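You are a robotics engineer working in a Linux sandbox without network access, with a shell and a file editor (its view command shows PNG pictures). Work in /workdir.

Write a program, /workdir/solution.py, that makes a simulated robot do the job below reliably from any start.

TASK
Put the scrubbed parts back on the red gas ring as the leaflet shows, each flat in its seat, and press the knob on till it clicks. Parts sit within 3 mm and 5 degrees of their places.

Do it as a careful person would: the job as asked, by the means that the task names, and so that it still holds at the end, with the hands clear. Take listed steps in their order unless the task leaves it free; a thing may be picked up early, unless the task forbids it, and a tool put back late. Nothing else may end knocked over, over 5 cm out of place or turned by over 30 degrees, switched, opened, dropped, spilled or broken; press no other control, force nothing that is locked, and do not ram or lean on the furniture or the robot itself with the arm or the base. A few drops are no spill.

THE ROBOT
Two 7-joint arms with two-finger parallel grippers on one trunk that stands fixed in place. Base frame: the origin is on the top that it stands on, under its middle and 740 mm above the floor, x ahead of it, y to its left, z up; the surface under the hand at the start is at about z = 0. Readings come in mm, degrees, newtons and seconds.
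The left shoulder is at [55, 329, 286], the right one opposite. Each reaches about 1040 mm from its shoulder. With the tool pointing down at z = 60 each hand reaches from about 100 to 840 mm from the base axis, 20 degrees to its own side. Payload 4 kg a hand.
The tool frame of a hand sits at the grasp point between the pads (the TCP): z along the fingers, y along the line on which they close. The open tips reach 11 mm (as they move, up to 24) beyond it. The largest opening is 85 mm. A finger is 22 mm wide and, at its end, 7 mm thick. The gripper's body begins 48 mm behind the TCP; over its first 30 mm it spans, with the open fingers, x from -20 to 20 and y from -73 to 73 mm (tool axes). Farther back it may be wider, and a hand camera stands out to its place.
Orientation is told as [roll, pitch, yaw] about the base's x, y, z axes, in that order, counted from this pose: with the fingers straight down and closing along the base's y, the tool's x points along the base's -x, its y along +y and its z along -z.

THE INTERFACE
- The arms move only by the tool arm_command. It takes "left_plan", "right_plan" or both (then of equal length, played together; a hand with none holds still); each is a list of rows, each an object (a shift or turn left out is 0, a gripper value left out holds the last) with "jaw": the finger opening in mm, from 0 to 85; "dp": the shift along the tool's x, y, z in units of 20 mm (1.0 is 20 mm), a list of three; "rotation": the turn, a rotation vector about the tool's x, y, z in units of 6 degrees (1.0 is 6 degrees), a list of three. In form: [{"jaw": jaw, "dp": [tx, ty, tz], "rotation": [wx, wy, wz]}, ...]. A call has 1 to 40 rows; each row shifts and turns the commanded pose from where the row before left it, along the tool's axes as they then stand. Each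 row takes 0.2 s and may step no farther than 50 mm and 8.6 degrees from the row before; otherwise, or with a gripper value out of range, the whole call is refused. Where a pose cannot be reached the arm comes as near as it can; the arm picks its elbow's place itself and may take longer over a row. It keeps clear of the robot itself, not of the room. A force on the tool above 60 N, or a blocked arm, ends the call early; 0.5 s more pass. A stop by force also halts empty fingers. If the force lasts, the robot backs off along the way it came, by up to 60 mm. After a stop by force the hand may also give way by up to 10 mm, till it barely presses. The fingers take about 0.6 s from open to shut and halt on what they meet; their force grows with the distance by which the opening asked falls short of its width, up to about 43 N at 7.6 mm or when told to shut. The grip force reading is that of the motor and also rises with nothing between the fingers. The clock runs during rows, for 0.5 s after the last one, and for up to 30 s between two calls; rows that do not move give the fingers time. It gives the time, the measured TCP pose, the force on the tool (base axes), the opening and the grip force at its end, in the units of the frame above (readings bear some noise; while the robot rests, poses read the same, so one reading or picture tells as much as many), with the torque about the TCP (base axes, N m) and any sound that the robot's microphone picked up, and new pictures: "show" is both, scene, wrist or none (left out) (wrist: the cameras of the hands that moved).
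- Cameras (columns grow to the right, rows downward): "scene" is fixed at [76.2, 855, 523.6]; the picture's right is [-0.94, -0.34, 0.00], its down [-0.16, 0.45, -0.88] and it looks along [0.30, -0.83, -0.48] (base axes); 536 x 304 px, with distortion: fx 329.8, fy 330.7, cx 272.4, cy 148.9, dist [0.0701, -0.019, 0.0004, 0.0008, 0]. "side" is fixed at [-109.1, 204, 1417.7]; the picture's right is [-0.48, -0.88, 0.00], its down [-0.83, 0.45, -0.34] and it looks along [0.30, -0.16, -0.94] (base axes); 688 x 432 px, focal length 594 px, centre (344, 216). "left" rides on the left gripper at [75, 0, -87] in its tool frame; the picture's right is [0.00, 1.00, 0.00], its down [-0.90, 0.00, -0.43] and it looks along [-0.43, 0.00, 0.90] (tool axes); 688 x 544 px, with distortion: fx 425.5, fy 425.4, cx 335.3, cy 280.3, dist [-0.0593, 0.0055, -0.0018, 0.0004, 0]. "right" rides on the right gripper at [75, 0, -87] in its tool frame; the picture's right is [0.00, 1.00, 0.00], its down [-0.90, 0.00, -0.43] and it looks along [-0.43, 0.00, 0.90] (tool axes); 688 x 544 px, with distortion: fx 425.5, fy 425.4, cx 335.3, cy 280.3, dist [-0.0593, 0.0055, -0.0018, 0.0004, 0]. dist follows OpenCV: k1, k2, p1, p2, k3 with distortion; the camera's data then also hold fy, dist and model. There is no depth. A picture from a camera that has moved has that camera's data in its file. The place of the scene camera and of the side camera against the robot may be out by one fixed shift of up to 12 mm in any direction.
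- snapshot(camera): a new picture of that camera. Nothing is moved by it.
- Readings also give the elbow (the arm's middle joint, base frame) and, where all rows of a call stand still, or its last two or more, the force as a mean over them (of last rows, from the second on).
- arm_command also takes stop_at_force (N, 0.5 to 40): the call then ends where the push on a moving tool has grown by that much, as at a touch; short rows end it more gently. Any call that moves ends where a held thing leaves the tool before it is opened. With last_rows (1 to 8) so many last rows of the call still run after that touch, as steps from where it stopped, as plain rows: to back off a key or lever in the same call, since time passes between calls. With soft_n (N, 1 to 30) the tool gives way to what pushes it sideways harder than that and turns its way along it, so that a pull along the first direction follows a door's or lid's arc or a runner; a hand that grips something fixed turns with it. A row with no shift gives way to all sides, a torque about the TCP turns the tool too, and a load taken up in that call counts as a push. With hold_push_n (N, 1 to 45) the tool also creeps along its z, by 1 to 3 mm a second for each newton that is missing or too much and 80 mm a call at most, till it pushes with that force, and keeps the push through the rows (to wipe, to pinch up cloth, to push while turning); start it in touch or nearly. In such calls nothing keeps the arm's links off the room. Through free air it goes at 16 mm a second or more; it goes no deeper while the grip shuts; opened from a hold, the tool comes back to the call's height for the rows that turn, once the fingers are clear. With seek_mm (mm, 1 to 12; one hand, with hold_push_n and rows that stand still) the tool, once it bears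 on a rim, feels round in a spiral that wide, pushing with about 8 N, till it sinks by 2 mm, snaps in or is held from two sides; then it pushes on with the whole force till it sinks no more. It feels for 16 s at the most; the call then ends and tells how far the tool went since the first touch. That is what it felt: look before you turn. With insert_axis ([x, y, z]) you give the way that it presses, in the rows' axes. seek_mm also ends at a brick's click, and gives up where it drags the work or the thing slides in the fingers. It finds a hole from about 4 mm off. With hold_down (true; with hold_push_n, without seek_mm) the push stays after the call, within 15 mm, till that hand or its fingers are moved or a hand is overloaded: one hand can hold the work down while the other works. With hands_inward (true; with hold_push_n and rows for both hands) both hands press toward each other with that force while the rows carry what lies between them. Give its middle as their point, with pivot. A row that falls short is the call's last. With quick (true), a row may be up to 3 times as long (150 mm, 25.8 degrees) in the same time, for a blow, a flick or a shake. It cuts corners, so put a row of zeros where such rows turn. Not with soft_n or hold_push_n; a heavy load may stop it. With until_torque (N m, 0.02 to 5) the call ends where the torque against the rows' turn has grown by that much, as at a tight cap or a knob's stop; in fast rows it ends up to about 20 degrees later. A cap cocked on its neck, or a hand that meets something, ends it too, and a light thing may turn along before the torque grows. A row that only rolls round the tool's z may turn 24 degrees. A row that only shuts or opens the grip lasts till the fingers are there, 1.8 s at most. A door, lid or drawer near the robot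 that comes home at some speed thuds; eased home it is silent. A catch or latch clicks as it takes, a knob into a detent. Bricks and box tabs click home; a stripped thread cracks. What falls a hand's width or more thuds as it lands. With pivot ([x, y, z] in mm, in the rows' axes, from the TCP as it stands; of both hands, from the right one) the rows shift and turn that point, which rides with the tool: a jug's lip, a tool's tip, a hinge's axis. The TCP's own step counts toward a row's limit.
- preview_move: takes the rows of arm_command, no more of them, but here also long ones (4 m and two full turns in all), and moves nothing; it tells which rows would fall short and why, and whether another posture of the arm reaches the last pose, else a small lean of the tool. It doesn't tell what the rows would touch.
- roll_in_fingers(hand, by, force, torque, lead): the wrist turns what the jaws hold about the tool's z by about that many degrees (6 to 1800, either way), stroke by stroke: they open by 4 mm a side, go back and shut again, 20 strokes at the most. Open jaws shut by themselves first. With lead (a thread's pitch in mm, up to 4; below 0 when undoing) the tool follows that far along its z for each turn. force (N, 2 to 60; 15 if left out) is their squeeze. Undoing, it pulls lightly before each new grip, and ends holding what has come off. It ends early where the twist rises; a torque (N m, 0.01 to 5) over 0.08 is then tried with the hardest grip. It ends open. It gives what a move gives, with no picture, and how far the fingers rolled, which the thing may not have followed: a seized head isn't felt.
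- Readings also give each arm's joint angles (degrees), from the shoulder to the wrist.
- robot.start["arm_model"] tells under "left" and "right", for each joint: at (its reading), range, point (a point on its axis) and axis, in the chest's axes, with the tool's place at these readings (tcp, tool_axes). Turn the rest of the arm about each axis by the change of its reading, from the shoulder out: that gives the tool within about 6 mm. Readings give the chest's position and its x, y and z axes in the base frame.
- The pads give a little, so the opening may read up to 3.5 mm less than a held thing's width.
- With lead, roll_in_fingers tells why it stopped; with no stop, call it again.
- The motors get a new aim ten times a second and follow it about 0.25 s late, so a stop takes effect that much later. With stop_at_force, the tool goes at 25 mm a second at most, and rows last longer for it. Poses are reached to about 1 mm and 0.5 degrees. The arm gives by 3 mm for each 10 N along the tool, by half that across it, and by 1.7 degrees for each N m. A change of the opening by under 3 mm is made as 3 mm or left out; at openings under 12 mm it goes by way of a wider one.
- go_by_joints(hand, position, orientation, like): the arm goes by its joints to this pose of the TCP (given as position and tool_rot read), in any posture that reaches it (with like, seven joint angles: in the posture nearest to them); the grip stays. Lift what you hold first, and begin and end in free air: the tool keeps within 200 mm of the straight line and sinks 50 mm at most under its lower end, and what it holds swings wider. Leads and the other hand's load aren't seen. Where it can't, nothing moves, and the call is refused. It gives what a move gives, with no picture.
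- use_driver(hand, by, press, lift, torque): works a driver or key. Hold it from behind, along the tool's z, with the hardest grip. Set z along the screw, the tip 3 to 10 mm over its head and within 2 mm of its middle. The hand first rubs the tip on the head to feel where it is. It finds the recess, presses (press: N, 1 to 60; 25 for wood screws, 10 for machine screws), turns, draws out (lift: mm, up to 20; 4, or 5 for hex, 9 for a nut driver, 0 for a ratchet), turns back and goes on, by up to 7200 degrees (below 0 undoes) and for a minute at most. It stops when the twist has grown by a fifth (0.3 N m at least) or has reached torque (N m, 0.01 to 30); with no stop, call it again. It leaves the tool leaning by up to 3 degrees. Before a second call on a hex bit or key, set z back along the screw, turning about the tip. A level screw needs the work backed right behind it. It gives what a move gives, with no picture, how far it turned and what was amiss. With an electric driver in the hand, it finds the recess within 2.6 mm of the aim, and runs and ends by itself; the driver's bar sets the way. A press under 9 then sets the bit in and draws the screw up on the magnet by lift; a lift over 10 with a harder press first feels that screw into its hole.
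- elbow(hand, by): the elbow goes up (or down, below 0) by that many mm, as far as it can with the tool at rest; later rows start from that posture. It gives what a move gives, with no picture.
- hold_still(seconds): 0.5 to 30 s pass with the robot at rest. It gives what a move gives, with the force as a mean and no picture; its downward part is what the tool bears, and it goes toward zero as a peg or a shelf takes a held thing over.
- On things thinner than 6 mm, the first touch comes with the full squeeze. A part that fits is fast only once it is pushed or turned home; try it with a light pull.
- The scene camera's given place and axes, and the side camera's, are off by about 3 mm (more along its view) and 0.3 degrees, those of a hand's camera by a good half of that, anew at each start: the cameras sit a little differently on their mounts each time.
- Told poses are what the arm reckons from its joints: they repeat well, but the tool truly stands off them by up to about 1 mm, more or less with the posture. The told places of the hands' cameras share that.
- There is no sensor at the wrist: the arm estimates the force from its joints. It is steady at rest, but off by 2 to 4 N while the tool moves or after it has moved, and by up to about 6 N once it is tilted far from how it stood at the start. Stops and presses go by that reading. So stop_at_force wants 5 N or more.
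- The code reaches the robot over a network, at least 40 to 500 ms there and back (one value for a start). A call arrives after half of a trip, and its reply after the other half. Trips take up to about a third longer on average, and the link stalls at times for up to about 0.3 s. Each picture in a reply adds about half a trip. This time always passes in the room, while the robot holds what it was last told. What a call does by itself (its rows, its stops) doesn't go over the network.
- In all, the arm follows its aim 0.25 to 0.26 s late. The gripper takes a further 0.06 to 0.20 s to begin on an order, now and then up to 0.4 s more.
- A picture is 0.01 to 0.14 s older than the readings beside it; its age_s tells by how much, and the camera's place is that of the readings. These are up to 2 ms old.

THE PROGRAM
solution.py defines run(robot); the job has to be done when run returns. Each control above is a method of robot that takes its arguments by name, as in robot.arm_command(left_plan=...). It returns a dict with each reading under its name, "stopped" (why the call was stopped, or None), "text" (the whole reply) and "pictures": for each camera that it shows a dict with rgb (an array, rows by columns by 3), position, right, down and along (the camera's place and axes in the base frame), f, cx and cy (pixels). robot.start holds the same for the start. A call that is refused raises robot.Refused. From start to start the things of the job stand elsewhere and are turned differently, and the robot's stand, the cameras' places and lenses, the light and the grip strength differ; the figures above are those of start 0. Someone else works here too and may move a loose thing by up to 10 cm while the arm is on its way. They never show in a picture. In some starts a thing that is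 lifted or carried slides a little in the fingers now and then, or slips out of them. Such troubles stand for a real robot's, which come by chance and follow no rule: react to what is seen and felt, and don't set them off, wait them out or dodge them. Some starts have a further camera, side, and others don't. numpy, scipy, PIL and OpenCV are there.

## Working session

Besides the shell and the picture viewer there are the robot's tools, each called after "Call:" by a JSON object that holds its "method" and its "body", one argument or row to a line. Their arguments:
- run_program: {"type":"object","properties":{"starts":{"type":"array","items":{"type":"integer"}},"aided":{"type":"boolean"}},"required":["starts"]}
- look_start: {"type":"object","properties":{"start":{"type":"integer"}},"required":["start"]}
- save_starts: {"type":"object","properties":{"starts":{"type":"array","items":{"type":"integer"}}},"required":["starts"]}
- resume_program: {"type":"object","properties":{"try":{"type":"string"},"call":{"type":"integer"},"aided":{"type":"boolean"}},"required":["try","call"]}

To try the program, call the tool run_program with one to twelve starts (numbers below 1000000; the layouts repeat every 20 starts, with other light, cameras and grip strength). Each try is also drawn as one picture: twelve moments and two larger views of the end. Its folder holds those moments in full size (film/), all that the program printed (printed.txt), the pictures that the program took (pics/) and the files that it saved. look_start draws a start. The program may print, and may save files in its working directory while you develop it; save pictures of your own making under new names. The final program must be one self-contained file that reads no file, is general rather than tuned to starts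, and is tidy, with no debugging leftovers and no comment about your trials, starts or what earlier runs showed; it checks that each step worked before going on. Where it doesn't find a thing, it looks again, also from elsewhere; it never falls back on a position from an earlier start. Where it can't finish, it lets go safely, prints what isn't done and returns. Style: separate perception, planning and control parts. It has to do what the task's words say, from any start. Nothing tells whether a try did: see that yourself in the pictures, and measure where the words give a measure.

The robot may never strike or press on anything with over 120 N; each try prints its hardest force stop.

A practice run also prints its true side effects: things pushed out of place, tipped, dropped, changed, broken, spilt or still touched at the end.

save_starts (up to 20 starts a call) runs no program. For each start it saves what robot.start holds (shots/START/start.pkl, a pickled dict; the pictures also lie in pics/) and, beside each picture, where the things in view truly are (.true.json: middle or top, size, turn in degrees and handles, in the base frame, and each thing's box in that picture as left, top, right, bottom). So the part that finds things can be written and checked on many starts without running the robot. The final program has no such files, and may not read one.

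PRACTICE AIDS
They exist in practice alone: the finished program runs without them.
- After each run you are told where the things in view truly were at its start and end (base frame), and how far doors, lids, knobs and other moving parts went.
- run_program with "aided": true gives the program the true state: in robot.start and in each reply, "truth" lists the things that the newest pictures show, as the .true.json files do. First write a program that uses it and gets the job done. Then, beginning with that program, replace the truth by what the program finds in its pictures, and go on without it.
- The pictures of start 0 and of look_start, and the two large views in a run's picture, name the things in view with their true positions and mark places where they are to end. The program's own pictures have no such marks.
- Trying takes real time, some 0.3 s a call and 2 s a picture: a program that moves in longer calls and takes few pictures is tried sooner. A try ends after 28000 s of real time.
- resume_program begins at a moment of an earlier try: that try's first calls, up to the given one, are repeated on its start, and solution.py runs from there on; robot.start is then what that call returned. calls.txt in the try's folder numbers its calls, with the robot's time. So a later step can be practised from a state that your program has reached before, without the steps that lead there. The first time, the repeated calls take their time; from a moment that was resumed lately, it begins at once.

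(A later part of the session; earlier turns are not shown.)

View /tmp/m.png

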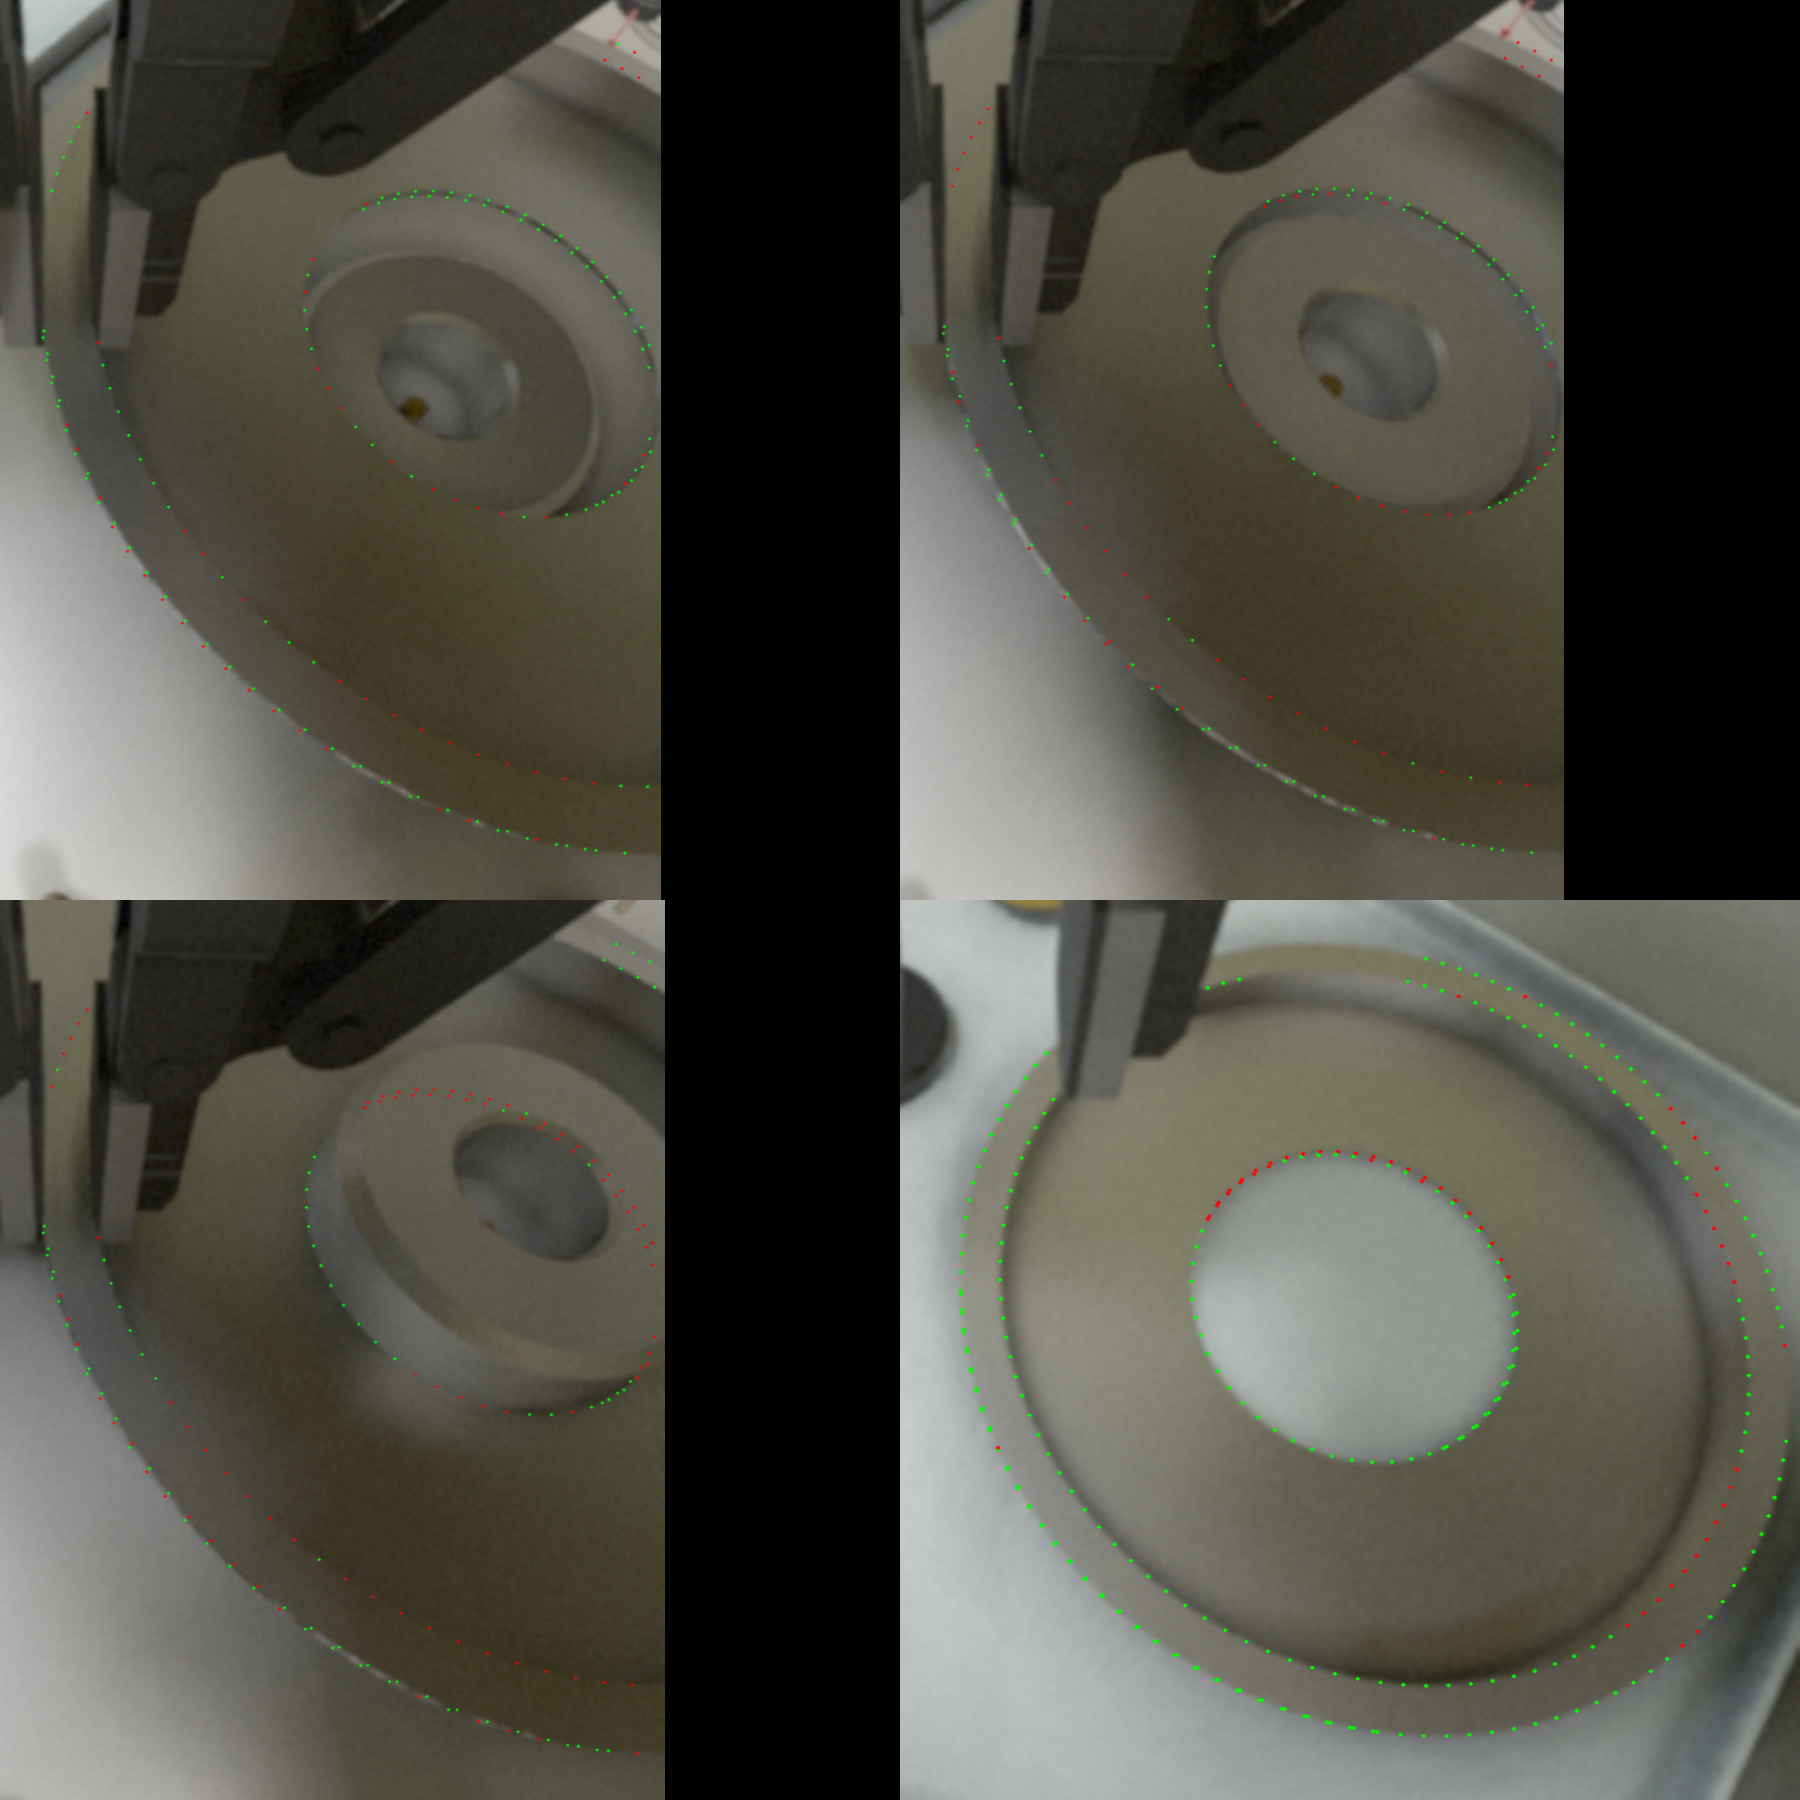

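```bash
cd /workdir/runs; sed -n '/== install pan support/,/== search pot/p' 010_start14/log.txt | grep -v "^    ring" | cut -c1-230 | head -100
```

```text
== install pan support
PLAN pan support right part [ 428.44 -292.07    4.11] yaw 10.13 tilt 0.09 tool yaw -80 slant 0 lean 0 open 18.5 True 0.0s
  [l t=480.1 [351.3, 500.7, 238.8] [0.1, 0.1, 79.8] err [1.3, 0.7, -1.2, -0.1, 0.1, -0.2] F [-0.5, -1.0, -0.4] jaw 85.3 J [-38, 9, -8, 110, 2, 61, 129]   ]
  [r t=482.7 [436.5, -337.9, 129.1] [0.1, -0.3, -79.9] err [-0.2, 0.6, -0.9, -0.4, -0.1, -0.0] F [2.3, -0.1, -1.4] jaw 18.4 J [0, 23, 2, 115, 0, 42, 102]   ]
  [view 94 right t=482.7 cpu=32] TRUE pan support [429.0, -293.0, 42.0] tilt 0
    fit pan support 0.88 0.79 [ 428.65 -292.16    3.97] yaw 10.16 tilt 0.05 [ 0.21 -0.09 -0.15 -0.04  0.04  0.03]
  [r t=484.2 [437.3, -339.4, 115.9] [0.1, 0.3, -79.9] err [0.3, -0.9, 0.0, 0.3, -0.1, -0.1] F [3.4, 1.1, -1.3] jaw 18.1 J [-1, 25, 1, 116, -1, 40, 103]   ]
  [view 95 right t=484.2 cpu=32] TRUE pan support [429.0, -293.0, 42.0] tilt 0
    fit pan support 0.88 0.79 [ 428.95 -292.16    4.19] yaw 10.15 tilt 0.02 [ 0.31 -0.    0.22 -0.03 -0.01 -0.01]
  [r t=487.1 [436.8, -338.1, 84.5] [-0.2, -0.1, -79.4] err [-0.4, 0.4, 0.1, -0.2, 0.2, 0.4] F [0.8, -0.3, 0.7] jaw 18.1 J [-1, 29, 1, 117, 0, 34, 102]   ]
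  [r t=488.8 [436.8, -338.0, 84.8] [-0.2, -0.2, -79.4] err [0.0, 0.1, 0.3, -0.1, -0.0, -0.0] F [0.6, 1.1, 1.6] jaw 8.1 J [0, 29, 1, 117, 0, 34, 102]   ]
  [r t=494.2 [378.5, -29.4, 172.3] [0.0, 0.2, -91.9] err [0.3, -0.8, 0.0, 0.2, -0.0, -0.1] F [3.1, 0.6, -6.2] jaw 8.1 J [39, 26, -5, 100, 3, 54, 42]   ]
  [view 96 right t=494.2 cpu=32] TRUE pan support [380.0, 13.0, 123.0] tilt 7
    held pan support 0.4 [383.75  16.85  92.6 ] yaw -3.50 tilt 4.76 [ 3.68 -1.    0.41 -4.37 -2.29 -1.6 ]
    held pan support 0.54 [383.64  11.35  95.07] yaw -1.75 tilt 8.96 [ 3.57 -6.5   2.88 -7.26 -5.52  0.13]
== lower pan support
  [r t=496.5 [382.7, -29.6, 146.8] [-4.7, 7.3, -92.4] err [1.0, 1.6, 4.8, 0.2, -1.0, -0.2] F [-0.1, 1.6, 2.7] jaw 8.4 J [30, 28, -10, 103, -6, 48, 53]   ]
  [view 97 right t=496.5 cpu=32] TRUE pan support [382.0, 18.0, 103.0] tilt 2
    held pan support 0.51 [385.4   19.25  75.59] yaw -2.08 tilt 4.02 [ 3.16 -1.36  0.42 -0.24 -2.93 -0.06]
  [r t=498.7 [381.5, -30.6, 144.3] [-8.2, 7.6, -92.7] err [-1.1, -0.2, 12.6, 0.3, -0.6, -0.0] F [0.9, 0.8, -0.8] jaw 9.2 J [28, 30, -11, 101, -7, 51, 56] stopped in row 5 (right hand): the force on the tool changed by as much as w
  [r t=499.8 [381.9, -31.4, 144.9] [-8.7, 7.6, -92.6] err [0.4, -0.8, 0.6, 0.0, 0.5, 0.2] F [2.2, 3.5, -1.0] jaw 9.2 J [27, 30, -11, 100, -8, 52, 56]   ]
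  [view 98 right t=499.8 cpu=32] TRUE pan support [381.0, 17.0, 102.0] tilt 1
    held pan support 0.53 [376.5   17.78  73.31] yaw -1.26 tilt 5.47 [-2.93 -0.26 -0.77 -0.21  5.54  0.53]
    misfit pan support [ 3.6  19.34  0.6 ] [-3.53 -0.74 11.1 ]
  [r t=501.5 [378.3, -30.5, 143.3] [-3.2, 7.2, -92.3] err [0.3, 0.0, 1.1, -0.4, 0.1, 0.2] F [2.1, 3.1, 1.5] jaw 8.4 J [31, 27, -9, 105, -5, 46, 52]   ]
  [view 99 right t=501.5 cpu=33] TRUE pan support [379.0, 17.0, 100.0] tilt 0
    held pan support 0.52 [375.76  18.53  71.73] yaw -1.86 tilt 6.30 [-4.31  0.63  0.73  0.66  6.25 -0.2 ]
  [r t=503.5 [377.1, -30.8, 143.6] [1.5, 7.6, -91.8] err [2.4, -0.5, 11.4, 0.4, 1.7, -0.1] F [5.2, 3.0, -2.0] jaw 8.1 J [34, 25, -8, 109, -2, 40, 48] stopped in row 4 (right hand): the force on the tool changed by as much as was a
  [r t=504.6 [376.0, -30.7, 144.7] [2.2, 7.6, -91.8] err [-1.1, 0.1, 1.1, -0.0, -0.7, -0.1] F [5.4, 3.5, -1.5] jaw 8.1 J [35, 24, -8, 110, -1, 39, 48]   ]
  [view 100 right t=504.6 cpu=33] TRUE pan support [379.0, 17.0, 102.0] tilt 1
    held pan support 0.51 [375.18  18.12  73.67] yaw -1.97 tilt 4.23 [-5.15 -0.47  0.27 -0.31  3.3   0.08]
    misfit pan support [ 4.86 17.75  0.11] [-4.85 -0.39 11.55]
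  [r t=506.5 [375.8, -30.5, 143.8] [6.0, 7.5, -91.5] err [0.1, -0.2, 2.7, -0.1, 0.5, -0.3] F [4.7, 1.4, 5.0] jaw 8.9 J [38, 23, -6, 112, 2, 35, 43]   ]
  [view 101 right t=506.5 cpu=33] TRUE pan support [379.0, 17.0, 101.0] tilt 1
    held pan support 0.55 [374.6   18.28  73.18] yaw -1.96 tilt 4.00 [-5.22  0.23  0.48  0.21  3.53  0.22]
  [r t=508.1 [375.2, -31.2, 144.7] [5.4, 7.4, -91.6] err [-1.1, -0.9, 13.5, 0.0, 4.6, -0.1] F [3.1, -1.0, 0.0] jaw 8.4 J [38, 23, -6, 112, 2, 36, 44] stopped in row 2 (right hand): the force on the tool changed by as much as was a
  [r t=509.2 [375.1, -30.3, 144.8] [5.4, 7.5, -91.4] err [-0.1, 0.9, 0.1, 0.1, -0.0, 0.2] F [2.6, -1.5, -0.7] jaw 8.4 J [38, 23, -6, 112, 2, 36, 44]   ]
  [view 102 right t=509.2 cpu=33] TRUE pan support [378.0, 18.0, 102.0] tilt 2
    held pan support 0.55 [375.25  18.46  75.09] yaw -1.98 tilt 5.44 [ 2.24 -0.04  0.88  0.03  0.85 -0.21]
    misfit pan support [ 4.71 21.11  0.16] [-4.71  0.04 13.1 ]
  [r t=510.9 [375.6, -30.1, 142.5] [11.1, 7.9, -90.7] err [2.3, 0.2, 3.0, 0.5, -0.2, -0.2] F [5.8, 0.1, 3.8] jaw 10.0 J [43, 22, -2, 117, 7, 29, 37]   ]
  [view 103 right t=510.9 cpu=33] TRUE pan support [380.0, 18.0, 100.0] tilt 0
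PRINT Setback: the pan support has slipped
== set_down
  [r t=516.1 [387.0, -343.6, 122.0] [10.9, 6.3, -43.7] err [-1.1, -1.1, -1.5, -0.7, -0.8, 0.0] F [1.1, 0.4, -5.9] jaw 8.1 J [-12, 20, 3, 126, -23, 37, 169]   ]
  [r t=518.7 [386.0, -343.4, 96.4] [10.1, 8.0, -44.1] err [-1.0, 0.2, 25.9, 0.6, 1.8, -0.3] F [1.0, 2.4, -2.0] jaw 8.1 J [-24, 25, -13, 126, -14, 32, 160] stopped in row 9 (right hand): the force on the tool changed by as much as 
== release pan support
  [r t=520.3 [387.3, -342.9, 96.4] [10.7, 6.6, -43.5] err [1.3, 0.5, 0.0, -0.5, -1.4, 0.5] F [2.0, 2.0, 0.4] jaw 11.1 J [-25, 24, -13, 127, -14, 30, 161]   ]
  [r t=522.4 [387.2, -342.9, 124.5] [10.7, 6.6, -43.5] err [-0.1, 0.0, 0.4, 0.0, 0.0, 0.0] F [1.3, 0.8, 0.1] jaw 11.1 J [-27, 20, -15, 125, -12, 36, 158]   ]
  [r t=524.2 [387.4, -343.2, 153.3] [10.8, 6.6, -43.5] err [0.1, -0.3, -0.8, 0.1, -0.1, -0.0] F [2.9, 1.0, -0.5] jaw 85.3 J [-27, 17, -16, 122, -12, 42, 157]   ]
  [view 104 right t=524.2 cpu=33] TRUE pan support [356.0, -305.0, 42.0] tilt 0
    fit pan support 0.37 0.26 [ 354.33 -305.39   27.91] yaw 44.38 tilt 0.77 [ 0.17 -0.02  0.63  0.89 -0.98 -0.34]
== inspect
  [r t=528.0 [355.2, -10.9, 230.0] [-0.1, 10.0, -90.4] err [0.5, 0.3, 0.4, 0.0, 0.1, -0.4] F [1.9, 1.9, -0.9] jaw 85.3 J [47, 17, 7, 102, -12, 55, 56]   ]
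  [view 105 right t=528.0 cpu=33] TRUE pan support [356.0, -305.0, 42.0] tilt 0
  [r t=531.1 [345.0, 29.1, 222.5] [0.0, -10.1, -45.0] err [0.2, 0.0, -0.3, -0.1, -0.1, -0.0] F [1.7, 1.0, 0.2] jaw 85.3 J [59, 26, 2, 90, 10, 67, 73]   ]
  [view 106 right t=531.1 cpu=33] TRUE pan support [356.0, -305.0, 42.0] tilt 0
  [r t=534.9 [363.6, 29.7, 223.1] [-0.2, -9.9, -129.7] err [-0.1, -0.2, 0.3, 0.2, 0.1, 0.3] F [2.6, -0.3, 0.1] jaw 85.3 J [61, 34, 19, 78, -10, 80, 9]   ]
  [view 107 right t=534.9 cpu=34] TRUE pan support [356.0, -305.0, 42.0] tilt 0
    misfit burner cap [0.61 0.   0.  ] [ 0.08 -0.6   0.  ]
    fit burner cap 0.67 0.61 [380.42  17.74 111.77] yaw -1.55 tilt 0.72 [ 0.67 -0.02 -1.23 -0.64 -0.33  0.  ]
    misfit burner cap [1.15 1.18 0.  ] [ 0.36 -1.1  -0.92]
    misfit small crown [0.74 0.   0.  ] [ 0.6  -0.44  0.  ]
    misfit cover ring [1.14 0.   0.  ] [0.56 1.   0.  ]
    fit cover ring 0.66 0.63 [381.33  19.51  98.05] yaw -2.02 tilt 0.55 [ 1.06  0.17 -0.95 -0.53 -0.16 -0.  ]
    misfit cover ring [1.41 1.14 0.  ] [ 1.22  0.7  -0.63]
    misfit large crown [0.97 0.   0.  ] [0.86 0.46 0.  ]
    misfit burner base [0.17 0.   0.  ] [ 0.13 -0.11  0.  ]
    misfit drip dish [0.68 0.   0.  ] [ 0.38 -0.57  0.  ]
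    fit drip dish 0.75 0.72 [380.51  18.1   61.47] yaw 88.06 tilt 0.24 [ 0.46  0.32 -0.53 -0.18 -0.15 -0.  ]
    misfit drip dish [0.88 0.62 0.  ] [ 0.46 -0.75 -0.22]
== install pan support
PLAN pan support right part [ 354.33 -305.39   27.91] yaw 44.38 tilt 0.77 tool yaw -136 slant 1 lean 0 open 18.5 True 0.0s
  [r t=539.7 [320.1, -340.5, 154.3] [-0.5, 0.4, -135.6] err [-0.6, -0.5, -0.1, -0.1, 0.1, 0.0] F [1.8, 0.7, -0.6] jaw 18.4 J [32, 8, 40, 133, -9, 41, 59]   ]
  [view 108 right t=539.7 cpu=34] TRUE pan support [356.0, -305.0, 42.0] tilt 0
    fit pan support 0.38 0.27 [ 358.15 -303.22   27.65] yaw 44.39 tilt 0.74 [ 3.82  2.17 -0.26 -0.21 -0.49  0.01]
    fit pan support 0.89 0.8 [ 356.8  -304.49    3.97] yaw -45.66 tilt 0.07 [ 2.47  0.9  -0.03  0.06  0.03  1.17]
    fit pan support 0.54 0.39 [ 378.79 -282.99    3.98] yaw -45.63 tilt 0.10 [ 0.47  2.4  -0.02 -0.1  -0.03  1.2 ]
  BOOK pan support [ 356.8  -304.49    3.97] yaw -45.66 tilt 0.07
  [r t=544.2 [324.6, -270.2, 117.0] [-0.1, 0.2, 134.3] err [0.6, 0.8, 1.0, -0.1, -0.2, -0.0] F [2.8, 1.3, -1.3] jaw 18.4 J [55, 19, 53, 135, -26, 36, -27]   ]
  [view 109 right t=544.2 cpu=35] TRUE pan support [356.0, -305.0, 42.0] tilt 0
    fit pan support 0.88 0.79 [ 356.56 -304.85    4.12] yaw -45.68 tilt 0.13 [-0.23 -0.35  0.15  0.05  0.04 -0.02]
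  [r t=547.4 [323.9, -271.2, 84.3] [0.1, -0.3, 134.4] err [0.1, 0.2, -0.2, 0.0, 0.2, 0.1] F [2.0, 1.4, -2.0] jaw 18.4 J [47, 24, 45, 137, -36, 30, -18]   ]
  [r t=549.1 [323.8, -271.2, 84.3] [0.0, -0.3, 134.4] err [-0.1, 0.0, 0.0, 0.1, -0.1, -0.0] F [2.1, 1.1, -1.3] jaw 8.1 J [47, 24, 45, 137, -36, 30, -18]   ]
  [r t=555.2 [378.1, -29.0, 171.5] [0.4, 0.1, -92.4] err [-0.1, -0.4, -0.8, 0.1, -0.4, -0.6] F [1.2, 1.4, -5.6] jaw 8.1 J [62, 27, 27, 101, -14, 55, 58]   ]
  [view 110 right t=555.2 cpu=35] TRUE pan support [381.0, 18.0, 130.0] tilt 0
    held pan support 0.88 [380.96  18.89  91.49] yaw 87.46 tilt 0.41 [ 0.33  0.81  0.18  0.14  0.06 -0.14]
== lower pan support
  [r t=557.2 [378.9, -29.5, 150.7] [-0.7, -0.1, -91.3] err [0.3, -0.5, 0.7, 0.0, 0.5, 0.5] F [2.2, 0.4, -4.6] jaw 8.1 J [62, 29, 28, 102, -17, 54, 62]   ]
  [view 111 right t=557.2 cpu=36] TRUE pan support [380.0, 18.0, 108.0] tilt 1
    held pan support 0.88 [379.37  18.32  70.43] yaw 88.59 tilt 0.67 [ 0.07  0.13 -0.1  -0.09 -0.1   0.03]
  [r t=559.6 [378.8, -28.7, 142.2] [0.0, 0.0, -92.0] err [0.2, 0.4, 1.4, 0.0, -0.2, -0.1] F [2.4, 1.5, -4.2] jaw 7.6 J [62, 30, 27, 103, -17, 51, 61]   ]
  [r t=560.6 [378.8, -28.7, 142.2] [0.0, 0.1, -92.0] err [0.0, 0.0, 0.0, 0.1, -0.0, -0.0] F [3.2, 1.8, -4.0] jaw 7.6 J [62, 30, 27, 103, -17, 51, 61]   ]
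  [view 112 right t=560.6 cpu=36] TRUE pan support [380.0, 19.0, 100.0] tilt 0
    held pan support 0.83 [380.37  19.08  62.11] yaw 88.03 tilt 0.04 [-0.47 -0.28  0.02 -0.1   0.04  0.14]
    misfit pan support [0.51 0.3  0.02] [ 0.25  0.45 -0.09]
== release pan support
  [r t=562.9 [378.9, -28.6, 141.2] [-0.1, 0.2, -91.9] err [0.1, 0.1, -1.0, 0.1, 0.1, 0.1] F [3.8, 1.5, -1.4] jaw 11.1 J [62, 30, 27, 103, -17, 51, 61]   ]
  [r t=565.0 [379.1, -28.7, 169.1] [0.0, 0.2, -91.9] err [0.2, -0.1, 0.2, -0.0, -0.1, -0.0] F [2.4, 1.2, -1.4] jaw 11.1 J [62, 27, 28, 101, -15, 55, 60]   ]
  [r t=566.9 [378.6, -28.6, 198.1] [-0.1, 0.2, -92.0] err [-0.3, 0.0, -0.8, 0.0, 0.0, -0.1] F [2.4, 0.4, -1.1] jaw 85.3 J [63, 25, 28, 98, -14, 60, 58]   ]
```

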